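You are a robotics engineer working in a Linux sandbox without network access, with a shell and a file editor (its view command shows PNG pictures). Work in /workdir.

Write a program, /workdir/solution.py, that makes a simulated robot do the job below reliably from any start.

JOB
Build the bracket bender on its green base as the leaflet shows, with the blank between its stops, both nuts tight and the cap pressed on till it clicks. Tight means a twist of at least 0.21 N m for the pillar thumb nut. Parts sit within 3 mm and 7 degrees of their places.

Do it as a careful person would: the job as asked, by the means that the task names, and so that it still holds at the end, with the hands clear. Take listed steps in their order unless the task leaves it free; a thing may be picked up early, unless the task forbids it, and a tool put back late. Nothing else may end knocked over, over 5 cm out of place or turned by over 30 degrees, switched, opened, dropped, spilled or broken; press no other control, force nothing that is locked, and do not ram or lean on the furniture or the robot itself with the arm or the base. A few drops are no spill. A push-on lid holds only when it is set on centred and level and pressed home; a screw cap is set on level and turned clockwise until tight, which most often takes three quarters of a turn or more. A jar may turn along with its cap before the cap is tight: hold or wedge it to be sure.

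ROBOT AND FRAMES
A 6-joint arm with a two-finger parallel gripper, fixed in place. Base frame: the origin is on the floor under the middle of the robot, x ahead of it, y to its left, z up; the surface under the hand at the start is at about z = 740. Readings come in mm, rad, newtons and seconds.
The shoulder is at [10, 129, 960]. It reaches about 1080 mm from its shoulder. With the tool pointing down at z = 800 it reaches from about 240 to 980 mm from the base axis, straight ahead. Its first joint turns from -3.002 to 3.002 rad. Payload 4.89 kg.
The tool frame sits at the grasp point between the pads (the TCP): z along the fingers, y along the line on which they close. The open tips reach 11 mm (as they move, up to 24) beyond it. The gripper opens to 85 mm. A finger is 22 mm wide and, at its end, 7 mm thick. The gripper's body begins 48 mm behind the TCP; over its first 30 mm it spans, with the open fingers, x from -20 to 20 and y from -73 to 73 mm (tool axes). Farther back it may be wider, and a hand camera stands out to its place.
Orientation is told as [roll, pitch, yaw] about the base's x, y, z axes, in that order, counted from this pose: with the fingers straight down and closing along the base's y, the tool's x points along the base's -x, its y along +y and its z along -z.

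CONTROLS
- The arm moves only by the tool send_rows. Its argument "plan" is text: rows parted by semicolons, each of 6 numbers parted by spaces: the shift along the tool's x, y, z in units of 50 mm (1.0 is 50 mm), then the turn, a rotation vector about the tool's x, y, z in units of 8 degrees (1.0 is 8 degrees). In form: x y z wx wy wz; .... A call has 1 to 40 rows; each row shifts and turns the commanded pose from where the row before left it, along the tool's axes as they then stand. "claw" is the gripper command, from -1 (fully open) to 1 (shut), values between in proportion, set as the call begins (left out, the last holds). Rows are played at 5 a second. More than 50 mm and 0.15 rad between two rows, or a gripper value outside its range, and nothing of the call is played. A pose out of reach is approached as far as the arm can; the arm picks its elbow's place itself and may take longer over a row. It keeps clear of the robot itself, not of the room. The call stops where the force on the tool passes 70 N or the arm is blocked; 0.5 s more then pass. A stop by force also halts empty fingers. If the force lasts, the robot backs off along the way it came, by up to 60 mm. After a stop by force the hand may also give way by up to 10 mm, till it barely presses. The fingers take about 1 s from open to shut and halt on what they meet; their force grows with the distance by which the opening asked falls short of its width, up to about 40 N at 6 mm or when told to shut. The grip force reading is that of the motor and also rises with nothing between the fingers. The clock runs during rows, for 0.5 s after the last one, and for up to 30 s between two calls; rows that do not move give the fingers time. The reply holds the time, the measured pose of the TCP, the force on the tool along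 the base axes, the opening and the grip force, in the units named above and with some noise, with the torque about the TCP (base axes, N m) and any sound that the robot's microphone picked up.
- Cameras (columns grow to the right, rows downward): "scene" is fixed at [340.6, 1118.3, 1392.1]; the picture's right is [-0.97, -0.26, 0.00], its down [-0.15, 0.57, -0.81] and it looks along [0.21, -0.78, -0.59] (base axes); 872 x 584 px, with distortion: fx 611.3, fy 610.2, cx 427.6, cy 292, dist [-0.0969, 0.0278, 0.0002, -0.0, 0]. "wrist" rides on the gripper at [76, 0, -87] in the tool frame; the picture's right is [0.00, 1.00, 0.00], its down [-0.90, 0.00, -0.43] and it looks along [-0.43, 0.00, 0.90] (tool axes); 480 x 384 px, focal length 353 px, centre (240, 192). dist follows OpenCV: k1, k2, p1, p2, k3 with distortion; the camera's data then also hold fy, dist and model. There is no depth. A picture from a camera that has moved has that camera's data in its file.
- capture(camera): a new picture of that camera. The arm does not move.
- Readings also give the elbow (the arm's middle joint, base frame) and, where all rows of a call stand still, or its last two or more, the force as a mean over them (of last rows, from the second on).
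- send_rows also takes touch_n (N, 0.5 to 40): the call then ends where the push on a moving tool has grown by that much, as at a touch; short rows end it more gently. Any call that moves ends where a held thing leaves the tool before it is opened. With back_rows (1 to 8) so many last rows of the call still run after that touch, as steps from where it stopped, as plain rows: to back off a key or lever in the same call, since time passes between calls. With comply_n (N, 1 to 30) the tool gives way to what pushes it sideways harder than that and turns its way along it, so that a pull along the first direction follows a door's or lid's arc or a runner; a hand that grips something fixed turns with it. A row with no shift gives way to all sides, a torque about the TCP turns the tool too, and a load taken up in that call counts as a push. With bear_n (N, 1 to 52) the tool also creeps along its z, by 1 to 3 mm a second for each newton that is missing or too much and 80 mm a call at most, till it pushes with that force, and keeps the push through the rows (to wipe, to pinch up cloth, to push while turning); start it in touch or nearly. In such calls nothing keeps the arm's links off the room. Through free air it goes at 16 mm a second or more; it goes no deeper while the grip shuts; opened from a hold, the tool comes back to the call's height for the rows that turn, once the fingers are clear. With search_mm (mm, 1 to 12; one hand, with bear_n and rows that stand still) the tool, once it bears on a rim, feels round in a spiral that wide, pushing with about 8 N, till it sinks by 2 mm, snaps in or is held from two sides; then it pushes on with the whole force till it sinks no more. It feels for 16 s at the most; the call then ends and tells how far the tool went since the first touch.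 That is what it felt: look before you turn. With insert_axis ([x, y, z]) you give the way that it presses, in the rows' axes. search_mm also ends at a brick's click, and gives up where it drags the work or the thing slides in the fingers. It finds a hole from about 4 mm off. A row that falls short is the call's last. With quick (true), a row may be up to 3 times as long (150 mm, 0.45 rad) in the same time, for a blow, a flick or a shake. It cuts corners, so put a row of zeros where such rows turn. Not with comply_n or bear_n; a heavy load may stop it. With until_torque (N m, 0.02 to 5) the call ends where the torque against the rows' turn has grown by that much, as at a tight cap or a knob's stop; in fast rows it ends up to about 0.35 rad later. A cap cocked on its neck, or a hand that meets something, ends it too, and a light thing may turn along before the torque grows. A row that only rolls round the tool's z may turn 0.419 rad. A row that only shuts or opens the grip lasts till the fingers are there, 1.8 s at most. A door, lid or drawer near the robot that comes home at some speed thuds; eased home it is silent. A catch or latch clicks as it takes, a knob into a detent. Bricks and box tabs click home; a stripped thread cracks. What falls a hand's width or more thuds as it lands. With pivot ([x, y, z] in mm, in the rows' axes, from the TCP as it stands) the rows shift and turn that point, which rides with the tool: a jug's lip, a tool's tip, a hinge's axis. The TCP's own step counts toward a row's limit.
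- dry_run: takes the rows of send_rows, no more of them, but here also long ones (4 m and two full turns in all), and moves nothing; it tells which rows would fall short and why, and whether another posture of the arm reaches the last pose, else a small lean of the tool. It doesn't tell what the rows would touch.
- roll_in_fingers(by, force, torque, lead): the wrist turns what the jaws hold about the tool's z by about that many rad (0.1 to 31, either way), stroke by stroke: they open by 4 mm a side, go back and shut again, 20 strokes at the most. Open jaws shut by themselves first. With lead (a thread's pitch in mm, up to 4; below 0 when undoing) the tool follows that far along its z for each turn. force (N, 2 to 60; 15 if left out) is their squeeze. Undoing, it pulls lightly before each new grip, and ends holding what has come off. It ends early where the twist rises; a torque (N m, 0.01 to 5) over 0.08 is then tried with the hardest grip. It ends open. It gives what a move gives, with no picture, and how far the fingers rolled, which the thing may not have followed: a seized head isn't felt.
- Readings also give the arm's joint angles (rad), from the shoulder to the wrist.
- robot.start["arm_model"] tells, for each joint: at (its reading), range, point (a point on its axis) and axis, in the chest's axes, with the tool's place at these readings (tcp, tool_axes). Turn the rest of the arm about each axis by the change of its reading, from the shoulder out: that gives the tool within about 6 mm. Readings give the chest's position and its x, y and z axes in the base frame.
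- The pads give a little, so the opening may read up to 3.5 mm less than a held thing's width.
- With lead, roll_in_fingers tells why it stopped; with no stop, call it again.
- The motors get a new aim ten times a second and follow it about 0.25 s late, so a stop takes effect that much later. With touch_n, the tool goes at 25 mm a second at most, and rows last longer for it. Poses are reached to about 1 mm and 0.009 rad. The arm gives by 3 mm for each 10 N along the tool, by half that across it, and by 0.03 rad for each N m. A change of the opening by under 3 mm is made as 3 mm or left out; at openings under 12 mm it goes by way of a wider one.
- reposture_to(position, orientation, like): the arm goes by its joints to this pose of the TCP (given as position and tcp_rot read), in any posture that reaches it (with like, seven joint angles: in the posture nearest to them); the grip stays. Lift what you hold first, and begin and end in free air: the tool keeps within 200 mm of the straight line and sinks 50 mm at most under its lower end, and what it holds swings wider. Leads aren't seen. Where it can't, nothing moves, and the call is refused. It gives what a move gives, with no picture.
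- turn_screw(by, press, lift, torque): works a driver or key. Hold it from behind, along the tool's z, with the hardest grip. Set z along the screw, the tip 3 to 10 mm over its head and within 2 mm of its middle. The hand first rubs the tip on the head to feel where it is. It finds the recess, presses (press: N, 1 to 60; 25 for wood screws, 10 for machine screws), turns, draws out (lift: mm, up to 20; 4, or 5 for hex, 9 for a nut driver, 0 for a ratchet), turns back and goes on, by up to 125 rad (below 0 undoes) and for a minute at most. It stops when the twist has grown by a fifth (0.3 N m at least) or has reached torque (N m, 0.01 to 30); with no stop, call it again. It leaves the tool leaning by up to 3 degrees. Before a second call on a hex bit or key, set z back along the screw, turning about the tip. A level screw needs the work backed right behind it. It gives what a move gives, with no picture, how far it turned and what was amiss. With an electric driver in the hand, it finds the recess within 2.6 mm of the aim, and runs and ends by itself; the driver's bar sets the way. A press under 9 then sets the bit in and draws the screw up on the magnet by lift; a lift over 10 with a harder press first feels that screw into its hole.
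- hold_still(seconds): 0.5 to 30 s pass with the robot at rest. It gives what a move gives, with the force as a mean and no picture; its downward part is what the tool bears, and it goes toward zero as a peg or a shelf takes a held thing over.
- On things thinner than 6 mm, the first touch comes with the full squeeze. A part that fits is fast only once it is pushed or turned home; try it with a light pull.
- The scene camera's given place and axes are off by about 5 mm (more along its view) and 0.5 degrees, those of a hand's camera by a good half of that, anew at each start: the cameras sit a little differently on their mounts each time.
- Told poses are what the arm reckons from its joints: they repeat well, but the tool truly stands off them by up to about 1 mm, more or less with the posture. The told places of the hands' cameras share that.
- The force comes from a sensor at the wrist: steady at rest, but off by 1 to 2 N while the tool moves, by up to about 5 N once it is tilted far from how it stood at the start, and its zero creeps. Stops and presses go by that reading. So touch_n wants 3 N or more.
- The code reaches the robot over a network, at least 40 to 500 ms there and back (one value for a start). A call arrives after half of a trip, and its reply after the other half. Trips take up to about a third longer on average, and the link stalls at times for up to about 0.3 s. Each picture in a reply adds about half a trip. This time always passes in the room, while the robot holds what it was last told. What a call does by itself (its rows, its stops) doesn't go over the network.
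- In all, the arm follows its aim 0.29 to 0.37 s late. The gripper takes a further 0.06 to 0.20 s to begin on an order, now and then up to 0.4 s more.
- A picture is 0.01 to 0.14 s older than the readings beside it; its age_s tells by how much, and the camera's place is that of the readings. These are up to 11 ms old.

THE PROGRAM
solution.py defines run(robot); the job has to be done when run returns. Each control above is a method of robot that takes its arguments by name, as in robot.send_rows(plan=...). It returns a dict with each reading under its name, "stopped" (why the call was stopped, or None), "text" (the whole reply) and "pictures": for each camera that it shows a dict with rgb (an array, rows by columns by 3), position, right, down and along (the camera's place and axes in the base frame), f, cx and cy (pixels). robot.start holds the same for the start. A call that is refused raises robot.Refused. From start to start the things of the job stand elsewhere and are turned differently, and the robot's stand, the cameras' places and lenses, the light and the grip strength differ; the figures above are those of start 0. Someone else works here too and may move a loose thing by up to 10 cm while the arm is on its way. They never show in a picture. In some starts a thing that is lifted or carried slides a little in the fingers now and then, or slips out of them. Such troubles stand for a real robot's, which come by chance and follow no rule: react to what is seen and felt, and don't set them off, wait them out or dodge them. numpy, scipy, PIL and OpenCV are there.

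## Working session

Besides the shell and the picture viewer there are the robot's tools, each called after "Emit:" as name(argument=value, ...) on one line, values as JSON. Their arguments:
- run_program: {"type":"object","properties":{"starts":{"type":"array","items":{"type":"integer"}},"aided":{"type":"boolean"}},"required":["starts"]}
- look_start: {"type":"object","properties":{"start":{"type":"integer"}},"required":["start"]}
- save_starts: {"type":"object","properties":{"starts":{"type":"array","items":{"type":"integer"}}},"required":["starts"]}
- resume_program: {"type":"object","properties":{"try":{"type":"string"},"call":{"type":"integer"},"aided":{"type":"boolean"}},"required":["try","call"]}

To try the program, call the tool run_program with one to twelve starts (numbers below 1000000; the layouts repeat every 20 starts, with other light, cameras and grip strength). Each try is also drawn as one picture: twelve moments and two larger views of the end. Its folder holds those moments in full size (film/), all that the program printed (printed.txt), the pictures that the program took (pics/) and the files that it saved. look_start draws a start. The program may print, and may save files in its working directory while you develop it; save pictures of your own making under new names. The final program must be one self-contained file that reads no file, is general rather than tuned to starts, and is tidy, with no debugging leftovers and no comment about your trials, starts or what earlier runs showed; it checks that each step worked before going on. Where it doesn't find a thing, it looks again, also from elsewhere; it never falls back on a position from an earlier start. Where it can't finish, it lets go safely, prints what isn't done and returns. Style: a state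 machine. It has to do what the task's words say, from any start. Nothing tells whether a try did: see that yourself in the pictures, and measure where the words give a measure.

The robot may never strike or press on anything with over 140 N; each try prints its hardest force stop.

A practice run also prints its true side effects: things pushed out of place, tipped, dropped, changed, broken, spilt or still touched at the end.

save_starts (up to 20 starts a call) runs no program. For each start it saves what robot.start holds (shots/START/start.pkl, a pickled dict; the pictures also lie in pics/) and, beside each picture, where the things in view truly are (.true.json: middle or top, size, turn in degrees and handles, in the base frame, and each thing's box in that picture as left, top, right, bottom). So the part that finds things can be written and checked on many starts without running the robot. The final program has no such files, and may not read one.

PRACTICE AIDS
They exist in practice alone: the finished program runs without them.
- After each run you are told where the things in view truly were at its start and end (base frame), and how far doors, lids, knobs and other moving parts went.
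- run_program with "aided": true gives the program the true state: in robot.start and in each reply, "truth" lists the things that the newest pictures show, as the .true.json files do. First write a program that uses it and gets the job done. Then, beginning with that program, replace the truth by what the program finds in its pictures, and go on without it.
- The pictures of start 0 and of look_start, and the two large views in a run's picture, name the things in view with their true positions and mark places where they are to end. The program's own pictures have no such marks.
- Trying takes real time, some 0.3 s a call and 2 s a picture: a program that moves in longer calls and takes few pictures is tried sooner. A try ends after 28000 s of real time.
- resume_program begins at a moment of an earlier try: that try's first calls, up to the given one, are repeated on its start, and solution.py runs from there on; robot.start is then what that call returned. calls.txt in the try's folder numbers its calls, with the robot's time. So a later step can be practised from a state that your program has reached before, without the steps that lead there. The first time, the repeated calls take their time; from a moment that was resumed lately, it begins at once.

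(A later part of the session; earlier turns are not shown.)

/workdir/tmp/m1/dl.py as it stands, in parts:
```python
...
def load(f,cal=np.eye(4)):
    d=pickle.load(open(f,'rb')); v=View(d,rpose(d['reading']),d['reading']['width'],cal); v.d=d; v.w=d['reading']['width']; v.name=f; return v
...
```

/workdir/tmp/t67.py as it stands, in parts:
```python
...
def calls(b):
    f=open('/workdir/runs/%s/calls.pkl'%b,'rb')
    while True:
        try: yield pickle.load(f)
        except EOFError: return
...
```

```bash
cd /workdir; cat src/70_grips.py
```

```text
# ---------------------------------------------------------------- grips

Step = collections.namedtuple("Step", "kind on x z entry")
"""A part's place: along the thing that locates it, and over the base's top; entry: the height at which it is guided."""

STEPS = [Step(kind, on, side * x, z, entry) for kind, on, x, z, entry in (
    (DOWEL, BASE, DOWEL_X, -12, 0), (DIE, BASE, 0, 0, 18), (STOP, DIE, STOP_X, 12, 24), (BLANK, DIE, 0, 24, 39),
    (SEAT, BASE, PILLAR_X, 0, 90), (SPRING, BASE, PILLAR_X, 4.9, 90), (PLATE, BASE, 0, 49.5, 90),
    (BUSH, BASE, PILLAR_X, 49.5, 90), (PUNCH, PLATE, 0, 28.5, 61.5), (WASHER, BASE, PILLAR_X, 70, 90),
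    (NUT, BASE, PILLAR_X, 73.6, 90), (CAP, PUNCH, 0, 70.8, 82.5)) for side in (BOTH if x else [0])]

Grip = collections.namedtuple("Grip", "tool width opening room")
GAP = 0.8  # the least room for a finger
MOST_LEAN = 1.1  # of the hand
TILTS = np.radians([0, 15, 25, 35, 45, 55])  # of the hand against a part's axis, to stand the part up
SWINGS = np.radians([0, -15, 15, -30, 30, 45])  # of the hand against the vertical, to lay a part down


def spins(kind):
    return np.arange(0, 2 * np.pi - 0.01, kind.period or np.pi / 12)


def between_pads(frame, tool, width):
    """The heights on a part's axis that lie between the pads."""
    heights = np.arange(-40, 90, 0.25)
    x, _, z = carry(inverse(tool) @ frame, np.outer(heights, UP)).T
    return heights[(abs(x) < 11) & (z < tip_reach(width)) & (z > tip_reach(width) - 37)]


def holds(kind, frame, tool, width):
    """Whether enough of a part lies between the pads."""
    if abs(frame[:3, 2] @ tool[:3, 1]) > 0.9:
        return carry(inverse(tool) @ frame, [0, 0, 0])[2] < tip_reach(width) - 1
    low, high = max(kind.band[0], 0), kind.band[1]
    if abs(frame[2, 2]) < 0.7 and len(between_pads(frame, shift(z=2) @ tool, width)) == 0:
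        return False
    heights = between_pads(frame, tool, width)
    return 0.25 * ((heights >= low) & (heights <= high)).sum() >= min(4.5, 0.5 * (high - low - 1))


def side_grips(part, tilt, aside=0.0):
    """Tool poses that hold a part by its sides, at this angle to its axis; each with its frame, width and load's pose."""
    kind, floor = part.kind, part.hull[:, 2].min()
    ends = [np.eye(4)] + ([shift(z=kind.height) @ turn(y=np.pi)] if kind in EITHER_WAY_UP else [])
    for pose in (part.pose @ end for end in ends):
        lying = abs(pose[2, 2]) < 0.7
        if kind.period:
            sides = [(k * np.pi / 2, kind.widths[k % 2]) for k in range(4) if k % 2 < len(kind.widths)]
        else:
            sides = [(np.arctan2(pose[2, 1], pose[2, 0]) + spin, kind.widths[0]) for spin in spins(kind)]
        for (spin, whole), (x, y) in itertools.product(sides, kind.offsets):
            frame, width = pose @ turn(z=spin) @ shift(x, y), whole - 2 * abs(y)
            tool = (frame @ shift(z=np.mean(kind.band)) @ turn(y=tilt) @ DOWN
                    @ shift(aside, 0, min(8, width / 2) - tip_reach(width)))
            if lean(tool @ DOWN) > MOST_LEAN or abs(tool[2, 1]) > 0.65:
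                continue
            if lying:
                corners = carry(tool, [[x, y * (width / 2 + 10), tip_reach(width)] for x in (-11, 11) for y in BOTH])
                tool = shift(z=max(0, floor + GAP - corners[:, 2].min())) @ tool
            heights = between_pads(frame, tool, width)
            for deeper in () if len(heights) == 0 else range(-6, 16, 3) if lying else [0]:
                start = (min if abs(tilt) > 2.2 else max)(kind.band[0], kind.band[1] - np.ptp(heights)) - deeper
                yield shift(*frame[:3, 2] * (start - heights[0])) @ tool, frame, width, pose if kind.period else frame


def end_grips(part):
    """Tool poses that hold a lying round part by its ends; each with its frame, width and load's pose."""
    kind, floor = part.kind, part.hull[:, 2].min()
    frame = part.pose @ turn(z=np.arctan2(part.pose[2, 1], part.pose[2, 0]))
    for side, aside, swing in itertools.product(BOTH, (0, -4, 4, -8, 8), (0, -0.2, 0.2, -0.4, 0.4)):
        tips = hand_down(*part.middle, heading(frame, 2) + side * np.pi / 2) @ turn(y=swing) @ shift(x=aside)
        height = max(floor + GAP + 11 * abs(np.sin(swing)), part.middle[2] - 8)
        yield shift(z=height - tips[2, 3]) @ tips @ shift(z=-tip_reach(kind.height)), frame, kind.height, frame


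def skewed(part, yaw):
    """A lying part as the closing fingers may turn it, about its middle or one of its ends."""
    for share, side in itertools.product((0.5, 0.15, 0.85), BOTH):
        pivot = carry(part.pose, [0, 0, share * part.kind.height])
        yield part.at(nudged(part.pose, np.r_[0, 0, 0, 0, 0, side * yaw], pivot))


class Planner:
    """Chooses how to take a part and how to put it down."""

    def __init__(self, bench):
        self.bench, self.arm = bench, bench.arm

    def merit(self, tool, room):
        return min(room, 4) - 0.4 * abs(self.arm.posture(tool)[2]) - 8 * abs(tool[2, 1])

    def grips(self, part, candidates):
        """Those of the candidate grips for which there is room, the best first; each with its load."""
        found = []
        for tool, frame, width, pose in candidates:
            if not holds(part.kind, frame, tool, width) or not self.bench.allows(tool):
                continue
            for opening in np.minimum(width + np.array([14, 9, 5]), 85):
                lifted = tool
                for _ in range(3):
                    room = min(self.bench.room(lifted, w, part) for w in (width, opening))
                    if room >= GAP - 0.05:
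                        break
                    lifted = shift(z=GAP - room) @ lifted
                above = [lifted @ shift(z=-back) for back in (12, 30, 60)]
                margin = GAP if lean(tool @ DOWN) < 0.25 else 2.2
                if (room >= GAP - 0.05 and holds(part.kind, frame, lifted, width) and self.bench.allows(above[-1])
                        and part.distance(carry(lifted, hand_points(round(opening))[0])).min() > 1.2
                        and all(self.bench.room(pose, opening, part) > margin for pose in [shift(z=2) @ lifted, *above])):
                    room = self.bench.room(above[0], opening, part) + min(room, 2)
                    overhang = np.linalg.norm((carry(lifted, [0, 0, tip_reach(width) - 4]) - part.middle)[:2])
                    merit = (self.merit(lifted, room) + 0.2 * (opening - width) - 0.5 * (lifted - tool)[2, 3]
                             - 0.15 * overhang)
                    found.append((merit, Grip(lifted, width, opening, room), part.at(inverse(lifted) @ pose)))
                    break
        return [pair[1:] for pair in sorted(found, key=lambda entry: -entry[0])]

    def landing(self, load, width, goals, spare=0.0):
        """The best tool pose that puts a load on one of the goals, and how far above that the hand has to stop."""
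        found = []
        for goal in goals:
            tool = goal @ inverse(load.pose)
            if lean(tool @ DOWN) > MOST_LEAN or not self.bench.allows(tool) or not self.bench.allows(shift(z=110) @ tool):
                continue
            short = 0.0
            while short <= spare:
                room = min(self.bench.room(shift(z=short) @ tool, w) for w in (width, width + 7))
                if room >= 0.45:
                    above = min(self.bench.room(shift(z=short + up) @ tool, width + 7) for up in (10, 25, 50, 100))
                    if above >= 0.45:
                        found.append((self.merit(tool, room + above) - short, tool, short))
                    break
                short += max(0.5, 0.5 - room)
        return max(found, key=lambda entry: entry[0])[1:] if found else None

    def places(self, step):
        """The poses in which a step's part is in its place."""
        base = self.bench.base.pose
        guide = next((thing.pose for thing in self.bench.built if thing.kind is step.on), base)
        x, y, _ = carry(inverse(base) @ guide, [step.x, 0, 0])
        place = base @ shift(x, y, step.z) @ turn(z=wrap(heading(guide) - heading(base), np.pi))
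        return [place @ turn(z=spin) for spin in spins(step.kind)]

    def fitting(self, load, width, step):
        """The landing that puts a load in its place."""
        return self.landing(load, width, self.places(step), self.spare(step))

    def spare(self, step):
        """How far over its place a part may be let go."""
        return min(step.entry - step.z - 5, 34)

    def parking(self, load, width, slant, spare=0.0):
        """The landing that puts a load on free table at this lean; the thin blank goes on its rails."""
        bench, kind = self.bench, load.kind
        if kind is BLANK:
            rails = [home.pose @ turn(z=spin) for home in bench.homes() if home.kind is kind for spin in spins(kind)]
            return self.landing(load, width, rails, spare)
        rests = []
        for rest in laid(kind, slant, bench.table, np.arange(4) * np.pi / 2):
            tool = rest.pose @ inverse(load.pose)
            lowest = carry(tool, hand_points(round(width))[0])[:, 2].min()
            if lean(tool @ DOWN) <= MOST_LEAN and lowest + spare > bench.table + 0.4:
                rests.append(rest.pose)
        for spot in self.free_spots(kind) if rests else ():
            outward = np.arctan2(*(spot - self.arm.shoulder)[1::-1])
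            yaws = [-2, -1.57, -1.15, 1.15, 1.57, 2] if np.sin(slant) > 0.5 else np.arange(12) * np.pi / 6
            goals = [shift(*spot[:2]) @ turn(z=outward + yaw) @ rest for yaw in yaws for rest in rests]
            landing = self.landing(load, width, goals, spare)
            if landing:
                return landing

    def free_spots(self, kind):
        """Places before the base with room for a part, the freest first."""
        bench, size = self.bench, kind.shape.size
        frame = shift(*bench.base.middle[:2], bench.table + 5) @ turn(z=bench.backward())
        spots = carry(frame, [[-x, y, 0] for x in (200, 240, 165) for y in (0, -60, 60, -120, 120)])
        spots = spots[np.linalg.norm((spots - self.arm.shoulder)[:, :2], axis=1) > BODY + 55]
        free = np.min([thing.distance(spots) for thing in bench.things()], 0).clip(0, 70 + size)
        return [spots[k] for k in np.argsort(-free, kind="stable")[:5] if free[k] > size + 8]

    def options(self, part):
        """The ways to deal with a part, the best first: a lean at which to park it, or None, and the grips for that."""
        yield None, side_grips(part, 0)
        slant = min(lean(part.pose), np.pi - lean(part.pose) if part.kind in EITHER_WAY_UP else np.pi)
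        for aside, tilt in itertools.product((0, -7, 7), sorted(TILTS, key=lambda tilt: abs(tilt - slant / 2))):
            yield 0.0, itertools.chain(*(side_grips(part, side * tilt, aside) for side in (BOTH if tilt else [0])))
        for rest in (rest for rest in part.kind.rests if 1 < rest < 2):
            for tilt in rest + SWINGS:
                yield rest, itertools.chain(*(side_grips(part, side * tilt) for side in BOTH))
            if not part.kind.period and abs(slant - np.pi / 2) < 0.1:
                yield rest, end_grips(part)
                yield rest, itertools.chain(*map(end_grips, skewed(part, 0.3)))
                for yaw in (0.3, 0.6):
                    yield rest, itertools.chain(*(side_grips(askew, side * rest)
                                                  for askew in skewed(part, yaw) for side in BOTH))
        if slant > 3:
            yield np.pi, side_grips(part, np.pi)

    def plan(self, part, step):
        """A grip and its load, and the lean at which the part is to be parked first, or None if it needn't be."""
        for slant, candidates in self.options(part):
            for grip, load in self.grips(part, candidates)[:12]:
                if slant is None:
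                    landing = self.fitting(load, grip.width, step)
                else:
                    landing = self.parking(load, grip.width, slant, 0.5 if slant else 0)
                if landing and self.arm.can(grip.tool, landing[0]):
                    log("  plan", ps(part), "slant", slant, "open", grip.opening, "room", grip.room, "lean", np.degrees(lean(grip.tool @ DOWN)), np.degrees(lean(landing[0] @ DOWN)), "short", landing[1], "load", load.pose[:3, 3])  # dev
                    return grip, load, slant
```

```bash
cd /workdir; for s in 206 212; do echo "=== $s"; grep -nE "roll|  try|before|TROUBLE|FORCED|SKIPPED|bottom|SEARCH" runs/021_start$s/log.txt | awk -F: -v L=$(grep -n "nut" runs/021_start$s/log.txt | grep -E "CHOOSE" | head -1 | cut -d: -f1) '$1>L' | cut -c1-200 | head -40; done
```

```text
=== 206
717:FORCED nut 10 13 [549.55 102.18 907.19] [-0.69 -2.87  0.  ]
719:TROUBLE test drop
764:  bottom True [ 0.1  -0.29  7.27] 0.00 [1.9, 0.9, 1.2]
766:  roll [535.2  173.75 867.17] 41.70 18.33 None [-0.24, 0.26, 0.0]
767:  roll [534.89 174.05 866.27] 41.70 15.71 None [-0.17, 0.22, -0.01]
768:  roll [534.15 173.64 865.97] 41.70 4.01 the twist at the wrist rose to the torque asked for [-0.1, 0.14, 0.0]
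770:  before [-0.14, 0.21, -0.01] 23.20 27.30
771:  try stopped in row 4: the torque grew by the amount asked; the commanded pose is now the measured one 27.30 [-0.18, 0.25, -0.11] (0.00 0.00 0.00 | 0.0 -0.1 0.8)
786:FORCED nut 7 17 [573.02 -16.19 906.34] [0. 0. 0.]
788:TROUBLE test drop
798:  roll [655.16 307.31 862.5 ] 14.40 2.98 it turns too hard, or the strokes slip, at about 0.11 N m [-0.09, 0.09, 0.01]
799:TROUBLE the nut does not run down
809:  roll [655.21 307.82 862.8 ] 14.40 18.15 None [-0.19, 0.2, 0.01]
810:  roll [654.51 307.93 864.1 ] 14.40 15.71 None [-0.1, 0.12, 0.0]
811:  roll [654.24 308.09 864.09] 14.40 11.90 None [-0.23, 0.19, 0.01]
813:  before [-0.22, 0.18, 0.03] 23.50 7.50
814:  try None 7.50 [-0.15, 0.1, 0.09] (0.25 -0.18 0.00 | -0.0 0.0 27.0)
815:TROUBLE the nut is not tight yet
825:  roll [654.76 308.32 861.95] 14.40 9.09 it turns too hard, or the strokes slip, at about 0.12 N m [-0.26, 0.18, 0.0]
826:TROUBLE the nut does not run down
836:  roll [653.76 309.07 863.  ] 14.40 18.33 None [-0.01, 0.2, -0.01]
837:  roll [652.56 309.56 862.5 ] 14.10 7.42 None [-0.17, 0.15, -0.01]
838:  roll [653.44 309.49 862.9 ] 14.40 17.63 None [-0.14, 0.16, 0.0]
840:  before [-0.11, 0.19, 0.02] 23.50 7.50
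841:  try None 7.50 [-0.09, 0.11, -0.01] (-0.10 0.20 -0.00 | 0.2 0.4 25.8)
842:TROUBLE the nut is not tight yet
852:  roll [652.88 309.91 861.85] 14.10 7.94 None [-0.19, 0.25, -0.02]
853:  roll [652.63 310.15 862.15] 14.40 16.58 None [-0.11, 0.17, -0.03]
854:  roll [653.03 310.84 862.05] 14.40 15.71 None [-0.15, 0.11, 0.0]
856:  before [-0.23, 0.12, -0.01] 23.20 7.50
857:  try None 7.50 [-0.18, 0.02, -0.01] (0.32 0.64 -0.01 | 0.4 0.2 25.7)
858:TROUBLE the nut is not tight yet
868:  roll [651.22 308.89 861.45] 14.40 18.33 None [-0.2, 0.17, -0.01]
869:  roll [651.53 310.09 861.25] 14.40 15.71 None [-0.17, 0.18, -0.01]
870:  roll [650.34 311.86 861.95] 14.10 16.84 None [-0.29, 0.23, -0.01]
872:  before [-0.3, 0.25, -0.01] 23.50 7.20
873:  try None 7.50 [-0.19, 0.25, 0.0] (-0.08 0.27 -0.00 | -0.2 0.2 27.5)
874:TROUBLE the nut is not tight yet
884:  roll [650.19 312.1  861.96] 14.40 5.95 it turns too hard, or the strokes slip, at about 0.12 N m [-0.22, 0.16, -0.02]
885:TROUBLE the nut does not run down
=== 212
803:TROUBLE test drop
813:  roll [600.25  85.48 862.28] 14.00 4.14 it turns too hard, or the strokes slip, at about 0.26 N m [-0.15, 0.0, 0.03]
814:TROUBLE the nut does not run down
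824:  roll [600.68  85.24 861.13] 14.00 2.72 it turns too hard, or the strokes slip, at about 0.26 N m [-0.14, -0.07, 0.02]
825:TROUBLE the nut does not run down
835:  roll [600.51  85.1  861.08] 14.00 3.25 it turns too hard, or the strokes slip, at about 0.25 N m [-0.13, -0.05, 0.03]
836:TROUBLE the nut does not run down
846:  roll [599.23  85.1  862.38] 14.00 9.39 it turns too hard, or the strokes slip, at about 0.22 N m [-0.11, 0.13, 0.03]
847:TROUBLE the nut does not run down
857:  roll [599.22  85.16 861.75] 14.00 3.25 it turns too hard, or the strokes slip, at about 0.22 N m [-0.21, -0.02, 0.02]
858:TROUBLE the nut does not run down
868:  roll [598.88  84.64 861.68] 14.00 3.26 it turns too hard, or the strokes slip, at about 0.25 N m [-0.13, 0.06, 0.02]
869:TROUBLE the nut does not run down
879:  roll [598.74  84.72 861.68] 14.00 6.39 it turns too hard, or the strokes slip, at about 0.28 N m [-0.02, 0.04, 0.02]
880:TROUBLE the nut does not run down
890:  roll [597.97  85.28 861.88] 14.00 15.18 None [-0.09, 0.11, 0.01]
891:  roll [597.1   84.86 862.18] 14.00 9.90 it turns too hard, or the strokes slip, at about 0.25 N m [-0.11, -0.02, 0.02]
892:TROUBLE the nut does not run down
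902:  roll [596.44  85.77 861.36] 14.00 3.98 it turns too hard, or the strokes slip, at about 0.19 N m [-0.13, 0.01, 0.02]
903:TROUBLE the nut does not run down
913:  roll [596.53  84.96 861.52] 14.00 3.26 it turns too hard, or the strokes slip, at about 0.25 N m [-0.15, -0.06, 0.03]
914:TROUBLE the nut does not run down
924:  roll [596.27  84.83 861.13] 14.00 3.25 it turns too hard, or the strokes slip, at about 0.24 N m [-0.12, -0.07, 0.02]
925:TROUBLE the nut does not run down
935:  roll [594.35  85.04 862.33] 14.00 15.01 None [-0.13, -0.04, 0.02]
936:  roll [593.93  84.54 862.33] 14.00 7.89 None [-0.07, -0.09, 0.02]
937:  roll [593.84  84.82 862.33] 14.00 7.07 None [-0.16, -0.03, 0.01]
939:  before [-0.25, 0.03, 0.05] 44.30 7.20
940:  try None 7.20 [-0.15, -0.08, 0.11] (0.65 0.37 -0.00 | 0.0 0.0 27.2)
941:TROUBLE the nut is not tight yet
951:  roll [593.7   84.69 861.48] 14.00 3.25 it turns too hard, or the strokes slip, at about 0.26 N m [-0.18, -0.12, 0.0]
952:TROUBLE the nut does not run down
954:SKIPPED nut
963:TROUBLE the nut does not come up
973:  roll [598.27 265.32 861.16] 14.00 15.36 None [-0.32, -0.04, 0.0]
974:  roll [597.79 264.44 861.26] 14.00 4.50 it turns too hard, or the strokes slip, at about 0.22 N m [-0.21, -0.04, 0.01]
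975:TROUBLE the nut does not run down
985:  roll [597.13 264.62 862.4 ] 14.00 15.36 None [-0.2, -0.13, 0.01]
986:  roll [596.46 264.62 863.1 ] 14.00 3.53 it turns too hard, or the strokes slip, at about 0.22 N m [-0.21, -0.18, 0.02]
987:TROUBLE the nut does not run down
```

```bash
cd /workdir; sed -n 784,799p runs/021_start206/log.txt | cut -c1-220; echo; sed -n 800,814p runs/021_start212/log.txt | cut -c1-220; grep -h "check nut" runs/0{18,19,20,21}_*/log.txt | awk '{print $3}' | sort -n | tr '\n' ' '; cat src/20_kit.py | sed -n 1,123p
```

```text
  lifted 26.70 [1.2, 1.4, 0.4] [-0.19, 0.17, -0.01]
BRING t=1493 cpu=119 call=588 nut 90.00
FORCED nut 7 17 [573.02 -16.19 906.34] [0. 0. 0.]
  HEARD thud None
TROUBLE test drop
RECOVER t=1501 cpu=119 call=592 nut 90.00
REVIEW t=1502 cpu=119 call=593 nut 90.00
  seek base 0.81 (-0.49 0.16 -0.00 | -0.0 0.0 -0.1)
  [v135 seek]
  check nut 0.40 (-0.09 -0.02 -0.36 | -0.0 -0.0 -0.0) off 0.10 raised 0.50 (0.10 -0.78 -2.16 | -2.3 0.2 0.0) -1.61
  [v136 check]
  [v137 check]
REGRIP t=1516 cpu=120 call=599 nut 90.00
SCREW t=1524 cpu=121 call=601 nut 90.00
  roll [655.16 307.31 862.5 ] 14.40 2.98 it turns too hard, or the strokes slip, at about 0.11 N m [-0.09, 0.09, 0.01]
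TROUBLE the nut does not run down

  shut 28.00 44.80 [0.1, 0.8, 1.0]
  lifted 28.00 [0.0, 0.7, -0.5] [-0.11, 0.04, 0.01]
BRING t=1484 cpu=193 call=674 nut -90.00
TROUBLE test drop
RECOVER t=1486 cpu=193 call=675 nut -90.00
REVIEW t=1487 cpu=193 call=676 nut -90.00
  seek base 0.79 (0.53 0.34 -0.01 | -0.0 -0.0 0.0)
  [v202 seek]
  check nut 0.43 (0.04 0.08 -0.18 | -0.0 -0.0 -0.0) off 0.09 raised 0.46 (-0.31 -0.22 -1.58 | -0.6 1.4 -0.0) -1.22
  [v203 check]
  [v204 check]
REGRIP t=1502 cpu=194 call=682 nut -90.00
SCREW t=1510 cpu=194 call=684 nut -90.00
  roll [600.25  85.48 862.28] 14.00 4.14 it turns too hard, or the strokes slip, at about 0.26 N m [-0.15, 0.0, 0.03]
TROUBLE the nut does not run down
0.00 0.00 0.00 0.00 0.00 0.00 0.00 0.00 0.00 0.00 0.00 0.00 0.00 0.00 0.00 0.00 0.00 0.00 0.25 0.31 0.34 0.34 0.35 0.35 0.35 0.35 0.36 0.36 0.36 0.36 0.36 0.36 0.37 0.37 0.37 0.38 0.38 0.38 0.39 0.39 0.39 0.39 0.39 0.39 0.40 0.40 0.40 0.40 0.41 0.41 0.41 0.41 0.41 0.41 0.41 0.42 0.42 0.42 0.42 0.43 0.43 0.44 0.44 0.54 0.59 0.62 0.62 0.63 0.64 0.65 0.66 0.66 0.66 0.66 0.66 0.66 0.67 0.67 0.67 0.67 0.67 0.68 0.68 0.68 0.68 0.68 0.68 0.69 0.69 0.69 0.69 0.69 0.69 0.70 0.70 0.70 0.70 0.70 0.70 0.71 0.71 0.71 0.71 0.72 0.73 0.73 0.74 0.74 0.75 0.76 0.76 0.77 0.77 0.77 0.78 0.88 0.88 
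# ---------------------------------------------------------------- drawings

TABLE_Z = 740.0
BOARD_TOP = 8.8
PILLAR_X, DOWEL_X, STOP_X = 90.0, 40.0, 61.4
SHOULDER, PILLAR_TOP = 70.0, 90.0
BOTH = (-1, 1)
LARGE = 30.0  # the size from which a part has edges enough to be told at a glance


class Kind:
    """A kind of thing: its drawing, its colour, and how it rests and is held.

    band: the heights between which the pads hold it; widths: its width along its y and x;
    period: the turn after which it looks the same; rests: the leans at which it can lie;
    offsets: where the pads may hold it, along its x and y (off its middle in y, one finger is in its window).
    """

    def __init__(self, name, colour, shape, band=None, widths=(), period=0.0, rests=(0,), offsets=((0, 0),)):
        self.name, self.colour, self.shape = name, colour, shape
        self.band, self.widths, self.period, self.rests = band, widths, period, np.radians(rests)
        self.offsets, self.height = offsets, shape.high[2]

    def at(self, pose):
        return Thing(self.shape, pose, self)


def ring(outer, bore, height):
    return Shape([Round(outer, 0, height)], [Round(bore, 0, height)])


def pillar(x):
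    return turned([(6.9, 0), (6.9, SHOULDER - 1.6), (5.8, SHOULDER), (4, SHOULDER),
                   (4, PILLAR_TOP - 1.2), (3, PILLAR_TOP)], x)


def board(*fixtures):
    return [slab(250, 230, 0, BOARD_TOP), block(-125, 125, 107, 115, BOARD_TOP, 24), *fixtures]


def peg(x, y, radius, height):
    return Round(radius, BOARD_TOP, BOARD_TOP + height, x=x, y=y)


BASE = Kind("base", "green",
            Shape([slab(229.6, 91.8, -18, 0), *pillar(-PILLAR_X), *pillar(PILLAR_X)],
                  [Round(4.1, -12, 0, x=s * DOWEL_X) for s in BOTH]), period=np.pi)
DIE_BOARD = Kind("die board", "wood", Shape(
    board(block(-2, 54, -88, -66, BOARD_TOP, 23), block(66, 116, -88, -66, BOARD_TOP, 21.3),
          block(14, 22, -22, 18, BOARD_TOP, 20.8), block(74, 82, -22, 18, BOARD_TOP, 20.8),
          peg(-98, -62.5, 10.5, 8), peg(-46, -62.5, 10.5, 8), peg(-85, 7, 5.5, 11), peg(-85, 65, 5.5, 11)),
    [Round(r, BOARD_TOP, 23, x=x, y=-77) for r, x in ((4.4, 9), (4.4, 43), (3.5, 76), (3.5, 106))]),
    period=2 * np.pi)
PUNCH_BOARD = Kind("punch board", "wood", Shape(
    board(block(-60, -51, 41, 102, BOARD_TOP, 16.8), block(51, 60, 41, 102, BOARD_TOP, 16.8),
          peg(-14, -75, 6, 11), peg(-14, -3, 6, 11), peg(42, -75, 9, 8), peg(42, -3, 9, 8))), period=2 * np.pi)
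LETTERING = Shape([block(-42, 42, 33, 42, 0, 0.1), block(-42, 42, -42, -33, 0, 0.1)])  # on one side of the base
LEAFLET = Kind("leaflet", "steel", Shape([slab(297, 418, 0, 2)]), period=np.pi, rests=[-62])

DOWEL = Kind("dowel", "steel", Shape(turned([(2.9, 0), (4, 1.4), (4, 28.6), (2.9, 30)])),
             (17, 30), [8], rests=[0, 90])
DIE = Kind("die", "steel",
           Shape([slab(136, 56, 0, 24)],
                 [slab(32.4, 56, 8.8, 24, (42.8, 56))] + [Round(4.3, 0, 24, x=s * DOWEL_X) for s in BOTH]
                 + [Round(3.1, 11, 24, x=s * STOP_X) for s in BOTH]),
           (9, 24), [56], np.pi, offsets=[(-28, 0), (28, 0)])
STOP = Kind("stop", "brass", Shape(turned([(1.8, 0), (3, 1.5), (3, 12), (3.9, 12), (3.9, 25.2), (2.8, 27)])),
            (15, 27), [7.8], rests=[0, 90, 180])
BLANK = Kind("blank", "steel",
             Shape([Prism([(57, -23.6), (57, 23.6), (16, 27), (-16, 27),
                           (-57, 23.6), (-57, -23.6), (-16, -27), (16, -27)], 0, 1.5)],
                   [block(s * 15 - 0.3, s * 15 + 0.3, -27, 27, 1.2, 1.5) for s in BOTH]),
             (-5, 3), [54], np.pi)
SEAT = Kind("spring seat", "dark", ring(15.9, 7.6, 4.8), (-4.5, 4.8), [32])
SPRING = Kind("spring", "red",
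              Shape(turned([(13.3, 0), (14.4, 1.2), (14.4, 43.4), (13.3, 44.6)]), [Round(7.4, 0, 44.6)]),
              (28, 44.6), [28.8], rests=[0, 90])
PLATE = Kind("plate", "brass",
             Shape([slab(219.8, 54, 0, 11.8)], [slab(29.6, 36.6, 0, 11.8)]
                   + [Round(11.3, 0, 11.8, x=s * PILLAR_X) for s in BOTH]),
             (-1, 11.8), [54], np.pi, offsets=[(0, 0), (-28, 0), (28, 0), (0, -22.65), (0, 22.65)])
BUSH = Kind("bush", "brass",
            Shape(turned([(9.3, 0), (10.8, 2.2), (10.8, 12), (15, 12), (15, 19.5)]), [Round(7.2, 0, 19.5)]),
            (13, 19.5), [30], rests=[0, 66, 90, 180])
PUNCH = Kind("punch", "dark",
             Shape([slab(24, 31, 0, 2.5, (28.8, 35.6)), slab(28.8, 35.6, 2.5, 33), slab(43.8, 35.6, 33, 42.2),
                    *turned([(6.8, 42.2), (6.8, 52.6), (5.6, 54)])]),
             (34.2, 42.2), [35.6, 43.8], np.pi, rests=[0, 82])
WASHER = Kind("washer", "steel", ring(13.9, 4.3, 3.6), (-4, 3.6), [28])
NUT = Kind("nut", "dark", Shape([Round(8.4, 0, 4.1), Round(13.8, 4.1, 17.5)], [Round(4.1, 0, 17.5)]),
           (6, 17.5), [28], rests=[0, 90, 180])
CAP = Kind("cap", "dark", Shape(turned([(14.8, 0), (14.8, 17), (9, 20.5)]), [Round(7, 0, 12)]),
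           (4, 17), [29.6], rests=[0, 90, 180])
EITHER_WAY_UP = (DOWEL, SEAT, SPRING, WASHER)

# Where each board offers its parts: the foot's place in the board's frame.
HOMES = {
    DIE_BOARD: [(DIE, 48, 66, BOARD_TOP), (BLANK, 48, -2, 20.8), (SEAT, -98, -62.5, 16.8), (SEAT, -46, -62.5, 16.8),
                (SPRING, -85, 7, BOARD_TOP), (SPRING, -85, 65, BOARD_TOP), (STOP, 76, -77, 9.4), (STOP, 106, -77, 9.4),
                (DOWEL, 9, -77, 9.2), (DOWEL, 43, -77, 9.2)],
    PUNCH_BOARD: [(PLATE, 0, 71.5, 16.8), (WASHER, 42, -75, 16.8), (WASHER, 42, -3, 16.8),
                  (PUNCH, -85, -3, BOARD_TOP), (BUSH, -14, -75, BOARD_TOP), (BUSH, -14, -3, BOARD_TOP),
                  (NUT, 98, -75, BOARD_TOP), (NUT, 98, -3, BOARD_TOP), (CAP, -85, -75, BOARD_TOP)],
}

# The hand, in the tool frame; a finger's frame is at its tip, on the pad's face.
FINGER = Shape([block(-11, 11, 0, 7, -37, 0), block(-8, 8, 7, 13.5, -37, -7),
                block(-14, 14, 0, 16, -60, -35), block(-14, 14, 16, 40, -75, -41)])
PALM = Shape([slab(40, 128, -100, -48), Round(39, -200, -92), block(-55, -30, -22, 22, -127, -86),
              block(35, 100, -14, 14, -135, -86)])
OPEN_PADS = Shape([block(10.7, 11, 44.15, 49.4, -26.4, 7.6), block(10.7, 11, -49.4, -44.15, -26.4, 7.6)])
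EYE, GAZE = np.array([76.3, 0, -86.7]), np.array([-0.36, 0, 0.933])


def tip_reach(width):
    """How far the finger tips stand beyond the TCP at this opening."""
    return np.interp(width, [0, 9, 17, 30, 42.5, 64, 85.3], [24.4, 24.7, 24.7, 23.9, 22.9, 18.4, 11.1])


def finger_poses(width):
    return [turn(z=side) @ shift(0, width / 2, tip_reach(width)) for side in (0, np.pi)]
```

```bash
cd /workdir; for s in 218 207 201; do echo "=== $s"; L=$(grep -n "nut" runs/021_start$s/log.txt | grep -E "CHOOSE" | head -1 | cut -d: -f1); grep -nE "roll|  try|TROUBLE|FORCED|SKIPPED|bottom|SEARCH|check nut|shut|plan|study" runs/021_start$s/log.txt | awk -F: -v L=$L '$1>L' | cut -c1-170 | head -36; done
```

```text
=== 218
1174:  plan nut (611.7 -485.4 757.3) L0.0 Y0.0 slant None open 42 room 12.00 lean 0.00 0.04 short 0.00 load [ 0.    0.   29.77]
1180:  shut 27.40 23.10 [0.2, 1.3, -1.2]
1183:FORCED nut 10 13 [ 739.49 -262.16  905.71] [-1.99 16.07  0.  ]
1185:TROUBLE test drop
1190:  check nut 0.36 (0.30 0.04 -0.32 | -0.0 0.0 -0.0) off 0.31 raised 0.47 (0.66 0.41 -1.74 | 1.5 -1.2 0.0) -1.27
1195:  roll [ 774.91 -197.27  862.1 ] 14.40 3.49 it turns too hard, or the strokes slip, at about 0.08 N m [-0.05, 0.14, 0.0]
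1196:TROUBLE the nut does not run down
1201:  check nut 0.36 (0.34 -0.10 -0.17 | 0.0 0.0 0.0) off 0.36 raised 0.41 (0.53 0.23 -0.80 | 1.8 0.2 -0.0) -0.36
1206:  roll [ 775.17 -197.19  861.6 ] 14.40 14.52 None [-0.11, 0.04, 0.0]
1207:  roll [ 775.22 -197.13  861.41] 14.40 14.84 None [-0.12, 0.13, 0.0]
1208:  roll [ 775.14 -196.92  862.1 ] 14.40 17.10 None [-0.07, 0.18, -0.01]
1211:  try None 7.20 [-0.21, 0.12, 0.11] (0.32 0.04 0.00 | 0.1 -0.1 27.5)
1212:TROUBLE the nut is not tight yet
1217:  check nut 0.34 (0.34 -0.13 -0.09 | 0.0 0.0 0.0) off 0.37 raised 0.41 (0.78 0.13 -1.10 | 2.1 -1.2 -0.0) -0.53
1242:  study nut (698.6 -497.5 756.6) L0.0 Y-82.4 0.90
1243:  [v326 study]
1244:  [v327 study]
1246:  plan nut (698.6 -497.5 756.6) L0.0 Y-82.4 slant None open 42 room 12.00 lean 0.00 0.05 short 0.00 load [-0.    0.   29.77]
1252:  shut 27.40 23.00 [0.6, 1.0, -1.0]
1262:  bottom True [ 0.09 -0.12  7.26] 0.00 [0.5, 0.7, -0.9]
1264:  roll [ 776.75 -196.56  865.45] 41.40 18.15 None [-0.14, 0.18, 0.03]
1265:  roll [ 775.35 -196.47  862.75] 41.40 15.71 None [-0.13, 0.18, 0.01]
1266:  roll [ 774.88 -196.77  861.65] 41.40 4.43 the twist at the wrist rose to the torque asked for [-0.06, 0.17, 0.0]
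1269:  try stopped in row 3: the torque grew by the amount asked; the commanded pose is now the measured one 27.40 [-0.14, 0.19, -0.05] (0.14 0.01 -0.00 | 0.0 0.0 0.3)
1272:  check nut 0.76 (0.08 -0.13 -0.06 | 0.0 0.0 0.0) off 0.15 raised 0.76 (0.06 -0.12 -0.15 | 0.1 0.2 0.0) -0.10
1282:  study nut (757.8 -263.3 748.8) L180.0 Y-173.5 0.57
1283:  [v331 study]
1284:  [v332 study]
1286:TROUBLE there is no room to grip the nut
1310:  study nut (758.0 -262.4 753.8) L90.0 Y20.6 0.58
1311:  [v341 study]
1312:  [v342 study]
1314:  plan nut (758.0 -262.4 753.8) L90.0 Y20.6 slant 1.57 open 31.50 room 6.13 lean 0.00 0.00 short 0.00 load [ 4.   -8.75 20.07]
1320:  shut 30.00 22.80 [1.0, 0.8, -2.1]
1321:TROUBLE the fingers did not shut on the nut
1346:  study nut (759.9 -263.0 748.1) L0.0 Y26.1 0.62
=== 207
1454:  plan nut (592.7 -288.8 756.7) L0.0 Y-92.8 slant None open 42 room 12.00 lean 0.00 0.07 short 0.00 load [ 0.    0.   29.77]
1460:  shut 27.80 22.70 [-0.1, 0.8, 0.9]
1470:  bottom True [ 0.01 -0.2   6.64] 0.00 [0.0, 0.4, 0.6]
1472:  roll [600.41 -14.08 865.35] 41.40 18.33 None [-0.12, -0.02, -0.02]
1473:  roll [600.11 -13.98 863.35] 41.40 15.71 None [-0.12, -0.09, -0.03]
1474:  roll [599.87 -14.25 861.45] 42.20 12.58 None [-0.06, -0.05, -0.03]
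1477:  try None 28.10 [0.33, -0.3, -0.01] (-2.52 18.53 -1.77 | 6.1 0.2 4.9)
1478:TROUBLE the nut is not tight yet
1480:TROUBLE the arm did not arrive (out of reach)
1485:  check nut 0.78 (-0.06 0.46 -0.20 | 0.0 -0.0 -0.0) off 0.47 raised 0.80 (0.11 0.56 -0.46 | 0.1 -0.7 -0.0) -0.27
1490:  roll [593.44 -29.3  861.35] 42.90 0.28 the twist at the wrist rose to the torque asked for [-0.1, 0.02, -0.03]
1493:  try stopped in row 3: the torque grew by the amount asked; the commanded pose is now the measured one 27.40 [-0.1, -0.05, -0.03] (0.00 -0.00 -0.00 | 0.0 -0.0 0.1)
1496:  check nut 0.67 (-0.18 0.62 -0.22 | -0.0 -0.0 -0.0) off 0.65 raised 0.71 (-0.04 0.65 -0.90 | 0.1 -1.2 -0.0) -0.61
1499:  plan nut (520.4 -287.4 756.9) L0.0 Y-94.6 slant None open 42 room 12.00 lean 0.00 0.07 short 0.00 load [ 0.    0.   29.77]
1505:  shut 27.40 22.80 [-0.5, 1.1, 0.4]
1508:FORCED nut 9 16 [564.46 -67.99 905.19] [-4.74  9.95  0.  ]
1510:TROUBLE test drop
1515:  check nut 0.00 (-0.01 0.22 -0.05 | 0.0 0.0 -0.0) off 0.22 raised 0.00 (-0.33 0.38 -1.52 | 0.3 1.1 -0.0) -1.24
1557:  study nut (596.4 215.5 753.7) L90.0 Y119.1 0.35
1558:  [v331 study]
1559:  [v332 study]
1561:  plan nut (596.4 215.5 753.7) L90.0 Y119.1 slant 0.00 open 42 room 5.10 lean 55.00 35.00 short 0.00 load [ 0.87  0.   34.03]
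1565:TROUBLE the nut is not where it was
1598:  study nut (586.0 62.0 781.9) L77.3 Y-4.5 0.56
1599:  [v346 study]
1600:  [v347 study]
1602:TROUBLE there is no room to grip the nut
1640:  study nut (569.2 61.0 777.8) L102.0 Y178.4 0.00
1641:  [v362 study]
1642:  [v363 study]
1643:TROUBLE the nut is not where it was
1722:  study nut (594.3 210.4 754.6) L97.9 Y-53.1 0.37
1723:  [v398 study]
1724:  [v399 study]
1726:  plan nut (594.3 210.4 754.6) L97.9 Y-53.1 slant 1.57 open 42 room 10.28 lean 7.12 15.00 short 0.00 load [ 8.46  0.   17.79]
1732:  shut 0.00 18.90 [0.4, 0.6, -0.1]
=== 201
938:  plan nut (647.4 -537.6 757.6) L0.0 Y-93.1 slant None open 42 room 12.00 lean 0.00 0.10 short 0.00 load [ 0.    0.   29.77]
944:  shut 27.50 20.40 [1.1, 0.5, 1.2]
954:  bottom True [0.15 0.06 6.96] 0.00 [0.4, -0.4, 1.5]
956:  roll [ 651.01 -264.15  866.09] 41.60 18.50 None [0.15, 0.19, 0.02]
957:  roll [ 651.31 -264.45  863.99] 41.60 15.71 None [0.01, 0.17, 0.02]
958:  roll [ 650.51 -264.75  862.99] 41.20 12.57 None [0.07, 0.21, 0.02]
961:  try None 27.20 [0.19, 0.17, 0.1] (0.02 -0.24 0.20 | 1.1 0.4 23.5)
962:TROUBLE the nut is not tight yet
964:TROUBLE row 1 steps farther than a row can; nothing moved
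969:  check nut 0.88 (0.10 0.35 -0.34 | -0.0 -0.0 -0.0) off 0.36 raised 0.89 (0.11 0.36 -0.60 | 0.0 -0.1 -0.0) -0.58
974:  roll [ 650.86 -265.05  860.59] 41.90 10.05 the twist at the wrist rose to the torque asked for [0.09, 0.21, 0.03]
977:  try stopped in row 3: the torque grew by the amount asked; the commanded pose is now the measured one 27.20 [0.1, 0.16, 0.01] (0.00 0.00 -0.00 | 0.0 0.0 0.5)
980:  check nut 0.74 (0.36 0.07 -0.20 | 0.0 0.0 -0.0) off 0.37 raised 0.75 (-0.06 0.05 -0.87 | 0.3 0.7 0.0) -0.68
983:  plan nut (575.4 -536.2 757.6) L0.0 Y-92.8 slant None open 42 room 12.00 lean 0.00 0.10 short 0.00 load [ 0.    0.   29.77]
989:  shut 27.50 20.60 [0.9, -0.8, 1.0]
999:  bottom True [-0.39  0.3   8.04] 0.00 [0.6, -0.8, 1.0]
1001:  roll [651.21 -84.31 867.08] 41.90 18.50 None [0.0, 0.24, 0.02]
1002:  roll [651.71 -84.41 864.28] 41.60 15.71 None [0.02, 0.19, 0.02]
1003:  roll [650.74 -84.42 863.68] 41.90 7.09 the twist at the wrist rose to the torque asked for [0.13, 0.1, 0.02]
1006:  try stopped in row 4: the torque grew by the amount asked; the commanded pose is now the measured one 27.50 [0.12, 0.1, -0.01] (0.00 0.00 0.00 | -0.1 0.0 0.6)
1009:  check nut 0.74 (0.37 0.30 -0.24 | -0.0 0.0 -0.0) off 0.47 raised 0.75 (0.50 0.36 -0.45 | 0.2 -0.3 -0.0) -0.37
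1012:  plan cap (563.5 -368.8 759.9) L0.0 Y0.2 slant None open 43.60 room 12.00 lean 0.00 0.10 short 0.00 load [ 0.   -0.   27.67]
1018:  shut 26.80 20.60 [0.5, -0.1, 1.6]
1029:  bottom True [ 0.21 -0.1   2.77] 0.00 [0.6, -0.6, 1.1]
```

```bash
cd /workdir; cat > tmp/t80.py <<'E'
import pickle,sys,numpy as np
f=sys.argv[1]
C=[]
with open(f+'/calls.pkl','rb') as h:
    while True:
        try: C.append(pickle.load(h))
        except EOFError: break
print(len(C), type(C[0]), C[5] if len(sys.argv)<3 else '')
E
python tmp/t80.py runs/021_start207 | cut -c1-900; cat src/05_dev.py
```

```text
2316 <class 'tuple'> (6, 'capture', {'camera': 'wrist'}, {'stopped': None, 'text': 'taken', 'taken': '', 'pictures': {'wrist': {'position': array([ 485.5,  266.7, 1150.6]), 'right': array([-0.526 ,  0.8505, -0.0036]), 'down': array([0.766 , 0.4756, 0.4326]), 'along': array([ 0.3696,  0.2247, -0.9016]), 'f': 352.6, 'cx': 240.0, 'cy': 192.0, 'age_s': 0.04}}})
import os, time, pickle, traceback  # dev
np.set_printoptions(precision=2, suppress=True, linewidth=200)  # dev
LOG = {"file": None, "n": 0, "calls": 0}  # dev
def log(*a):  # dev
    line = " ".join("%.2f" % x if isinstance(x, (float, np.floating)) else str(x) for x in a)  # dev
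    (LOG["file"].write(line + "\n"), LOG["file"].flush()) if LOG["file"] else print(line)  # dev
def ps(t):  # dev
    p = t.pose  # dev
    return '%s (%.1f %.1f %.1f) L%.1f Y%.1f' % (t.kind.name if t.kind else '', *t.middle, np.degrees(lean(p)), np.degrees(heading(p, 0 if abs(p[2, 2]) > .9 else 2)))  # dev
def dp(a, b):  # dev
    d = inverse(a) @ b  # dev
    return '(%.2f %.2f %.2f | %.1f %.1f %.1f)' % (*d[:3, 3], *np.degrees(rotvec(d)))  # dev
def keep(name, view, things, **more):  # dev
    if LOG["file"]:  # dev
        LOG["n"] += 1  # dev
        d = dict(jpg=cv2.imencode(".png", view.rgb)[1], lens=view.lens, pose=view.pose, tool=view.tool, screens=[s.pose for s in view.screens], things=[(t.kind.name, t.pose) for t in things], truth=LOG.get("truth"), **more)  # dev
        pickle.dump(d, open("v%03d_%s.pkl" % (LOG["n"], name), "wb"))  # dev
        log("  [v%03d %s]" % (LOG["n"], name))  # dev
def plain(x):  # dev
    if isinstance(x, Thing): return ("T", x.kind.name, x.pose, id(x))  # dev
    if isinstance(x, Kind): return ("K", x.name)  # dev
    if isinstance(x, Grip): return ("G", tuple(x))  # dev
    if isinstance(x, Step): return ("S", STEPS.index(x))  # dev
    if isinstance(x, list): return ("L", [plain(v) for v in x])  # dev
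    if isinstance(x, dict): return ("D", [(plain(k), v) for k, v in x.items()])  # dev
    return ("V", x)  # dev
def unplain(x, memo):  # dev
    kinds = {k.name: k for k in globals().values() if isinstance(k, Kind)}  # dev
    if x[0] == "T": return memo.setdefault(x[3], kinds[x[1]].at(shift(*x[2][:3, 3]) @ turn(*rotvec(x[2]))))  # dev
    if x[0] == "K": return kinds[x[1]]  # dev
    if x[0] == "G": return Grip(*x[1])  # dev
    if x[0] == "S": return STEPS[x[1]]  # dev
    if x[0] == "L": return [unplain(v, memo) for v in x[1]]  # dev
    if x[0] == "D": return {unplain(k, memo): v for k, v in x[1]}  # dev
    return x[1]  # dev
def snapshot(builder, state):  # dev
    skip = ("robot", "arm", "bench", "planner")  # dev
    d = [{k: plain(v) for k, v in vars(o).items() if k not in skip} for o in (builder, builder.bench)] + [{"offset": plain(builder.arm.offset), "bias": plain(builder.arm.bias)}]  # dev
    with open("states.pkl", "ab") as f: pickle.dump((LOG["calls"], state.__name__, d), f)  # dev
def restore(robot):  # dev
    LOG["file"] = open("log.txt", "w")  # dev
    for name in ("send_rows", "capture", "dry_run", "roll_in_fingers", "hold_still"):  # dev
        def counted(f=getattr(robot, name), name=name, **k):  # dev
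            LOG["calls"] += 1  # dev
            r = f(**k)  # dev
            if name == "capture": LOG["truth"] = r.get("truth")  # dev
            with open("calls.pkl", "ab") as out: pickle.dump((LOG["calls"], name, k, {a: (b if a != "pictures" else {c: {e: g for e, g in d.items() if e != "rgb"} for c, d in b.items()}) for a, b in r.items() if a != "truth"}), out)  # dev
            if name != "capture" and name != "dry_run":  # dev
                with open("replies.txt", "a") as out: out.write("%d %s %s\n   %s\n" % (LOG["calls"], name, {a: (b if a != "plan" else b.count(";") + 1) for a, b in k.items()}, r["text"].split("truth")[0].replace("\n", " | ")[:900]))  # dev
            return r  # dev
        setattr(robot, name, counted)  # dev
    if RESUME:  # dev
        folder, call, name = RESUME  # dev
        first = pickle.load(open("/workdir/runs/%s/first.pkl" % folder, "rb"))  # dev
        for k in first: robot.start.setdefault(k, first[k])  # dev
        with open("/workdir/runs/%s/states.pkl" % folder, "rb") as f:  # dev
            while True:  # dev
                n, state, d = pickle.load(f)  # dev
                if n == call and state == name: break  # dev
        builder, memo = Builder(robot), {}  # dev
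        LOG["calls"] = call  # dev
        for o, dd in zip((builder, builder.bench, builder.arm), d):  # dev
            for k, v in dd.items(): setattr(o, k, unplain(v, memo))  # dev
        builder.arm.aim = builder.arm.pose  # dev
        if isinstance(builder.studied, list): builder.studied = {k: 0.7 for k in builder.studied}  # dev
    pickle.dump({k: v for k, v in robot.start.items() if k != "pictures"}, open("first.pkl", "wb"))  # dev
    if RESUME: return builder, getattr(builder, name)  # dev
RESUME = None  # dev
```

```bash
cd /workdir; cat > tmp/t80.py <<'E'
import pickle,sys,glob,numpy as np
def calls(f):
    C=[]
    with open(f+'/calls.pkl','rb') as h:
        while True:
            try: C.append(pickle.load(h))
            except EOFError: break
    return C
if __name__=='__main__':
  for f in sys.argv[1:]:
    C=calls(f); print(f)
    for i,(n,name,k,r) in enumerate(C):
        if name=='roll_in_fingers' or 'until_torque' in k or (i+1<len(C) and C[i+1][1]=='roll_in_fingers'):
            if name!='capture' and r['width']>20: print(n,name[:5],'j7 %.2f'%r['joint angles'][-1], 'yaw %.2f'%r['tcp_rot'][2], r.get('fingers rolled'), 'z',r['position'][2], 't',r['time_s'],(r['stopped'] or '')[:30], r['text'][-100:] if 'until_torque' in k and not r['stopped'] else '')
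E
python tmp/t80.py runs/021_start207 runs/021_start201 runs/021_start200| cut -c1-250
```

```text
runs/021_start207
1195 send_ j7 -0.02 yaw -0.26 None z 868.7 t 2692.8 stopped in row 14: the force o 
1196 roll_ j7 2.59 yaw -2.87 18.326 z 865.5 t 2756.5  
1197 roll_ j7 2.60 yaw -2.88 15.708 z 863.5 t 2818.2  
1198 roll_ j7 3.06 yaw 2.94 12.584 z 861.6 t 2886.0  
1200 send_ j7 3.06 yaw 2.86 None z 863.2 t 2897.9  ion: [0.2, 0.6, 959.9]
chest axes: [[1.0, 0.0, -0.0001], [0.0, 1.0, -0.0007], [0.0001, 0.0007, 1.0]]
1212 send_ j7 0.05 yaw -0.36 None z 861.2 t 2928.1  
1213 roll_ j7 0.41 yaw -0.72 0.279 z 861.4 t 2941.2 the twist at the wrist rose to 
1215 send_ j7 0.41 yaw -0.72 None z 861.4 t 2943.6 stopped in row 3: the torque g 
runs/021_start201
817 send_ j7 -0.11 yaw -0.52 None z 870.1 t 2039.3 stopped in row 15: the force o 
818 roll_ j7 2.68 yaw 2.98 18.5 z 866.4 t 2106.4  
819 roll_ j7 2.68 yaw 2.98 15.708 z 864.3 t 2172.2  
820 roll_ j7 2.66 yaw 2.99 12.566 z 863.3 t 2232.6  
822 send_ j7 3.06 yaw 2.58 None z 863.1 t 2245.0  ion: [0.0, 0.1, 960.1]
chest axes: [[1.0, 0.0, -0.0002], [0.0, 1.0, -0.0003], [0.0002, 0.0003, 1.0]]
834 send_ j7 -0.11 yaw -0.52 None z 861.2 t 2279.5  
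835 roll_ j7 0.60 yaw -1.23 10.053 z 860.7 t 2350.0 the twist at the wrist rose to 
837 send_ j7 0.61 yaw -1.23 None z 860.7 t 2353.1 stopped in row 3: the torque g 
853 send_ j7 -0.11 yaw -0.26 None z 870.4 t 2390.3 stopped in row 14: the force o 
854 roll_ j7 2.69 yaw -3.05 18.5 z 867.2 t 2457.2  
855 roll_ j7 2.67 yaw -3.04 15.708 z 864.4 t 2521.9  
856 roll_ j7 0.35 yaw -0.71 7.086 z 863.8 t 2572.2 the twist at the wrist rose to 
858 send_ j7 0.36 yaw -0.72 None z 863.8 t 2575.3 stopped in row 4: the torque g 
runs/021_start200
835 send_ j7 -0.08 yaw 0.26 None z 870.9 t 1854.5 stopped in row 11: the force o 
836 roll_ j7 2.71 yaw -2.52 18.5 z 869.0 t 1920.5  
837 roll_ j7 2.70 yaw -2.52 15.708 z 866.0 t 1985.3  
838 roll_ j7 0.02 yaw 0.17 3.944 z 865.2 t 2021.8 the twist at the wrist rose to 
840 send_ j7 0.04 yaw 0.15 None z 865.2 t 2024.6 stopped in row 3: the torque g 
856 send_ j7 -0.07 yaw 0.53 None z 868.9 t 2055.1 stopped in row 13: the force o 
857 roll_ j7 2.72 yaw -2.26 18.5 z 867.3 t 2121.5  
858 roll_ j7 2.72 yaw -2.26 15.708 z 865.6 t 2186.3  
859 roll_ j7 0.04 yaw 0.42 3.944 z 864.6 t 2222.8 the twist at the wrist rose to 
861 send_ j7 0.08 yaw 0.38 None z 864.7 t 2226.8 stopped in row 5: the torque g 
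```

```bash
cd /workdir; grep -h "  roll " runs/0{16,17,18,19,20,21}_*/log.txt | sed -E 's/.*\] ([0-9.]+) ([0-9.]+) (.*) \[.*/\1|\3/' | awk -F'|' '$1>20{print $2}' | sort | uniq -c; grep -h "  try " runs/0{18,19,20,21}_*/log.txt | cut -c1-60 | sed -E 's/row [0-9]+/row/' | cut -c1-40 | sort | uniq -c; grep -B2 -A6 "too hard" runs/0{16,17,18,19,20}_*/log.txt | cut -c1-200 | head -50
```

```text
     39 None
     17 the twist at the wrist rose to the torque asked for
      1   try None 27.20 0.07 [-0.11, 0.06, 0.26
      1   try None 27.20 [0.19, 0.17, 0.1] (0.02
      1   try None 28.10 [0.33, -0.3, -0.01] (-2
      1   try None 7.20 [-0.15, -0.08, 0.11] (0.
      1   try None 7.20 [-0.21, 0.12, 0.11] (0.3
      1   try None 7.20 [-0.37, -0.02, 0.16] (0.
      1   try None 7.50 [-0.09, 0.11, -0.01] (-0
      1   try None 7.50 [-0.15, 0.1, 0.09] (0.25
      1   try None 7.50 [-0.18, 0.02, -0.01] (0.
      1   try None 7.50 [-0.19, 0.25, 0.0] (-0.0
      1   try None 7.50 [-0.23, 0.25, -0.02] (-0
     67   try stopped in row: the torque grew by
```

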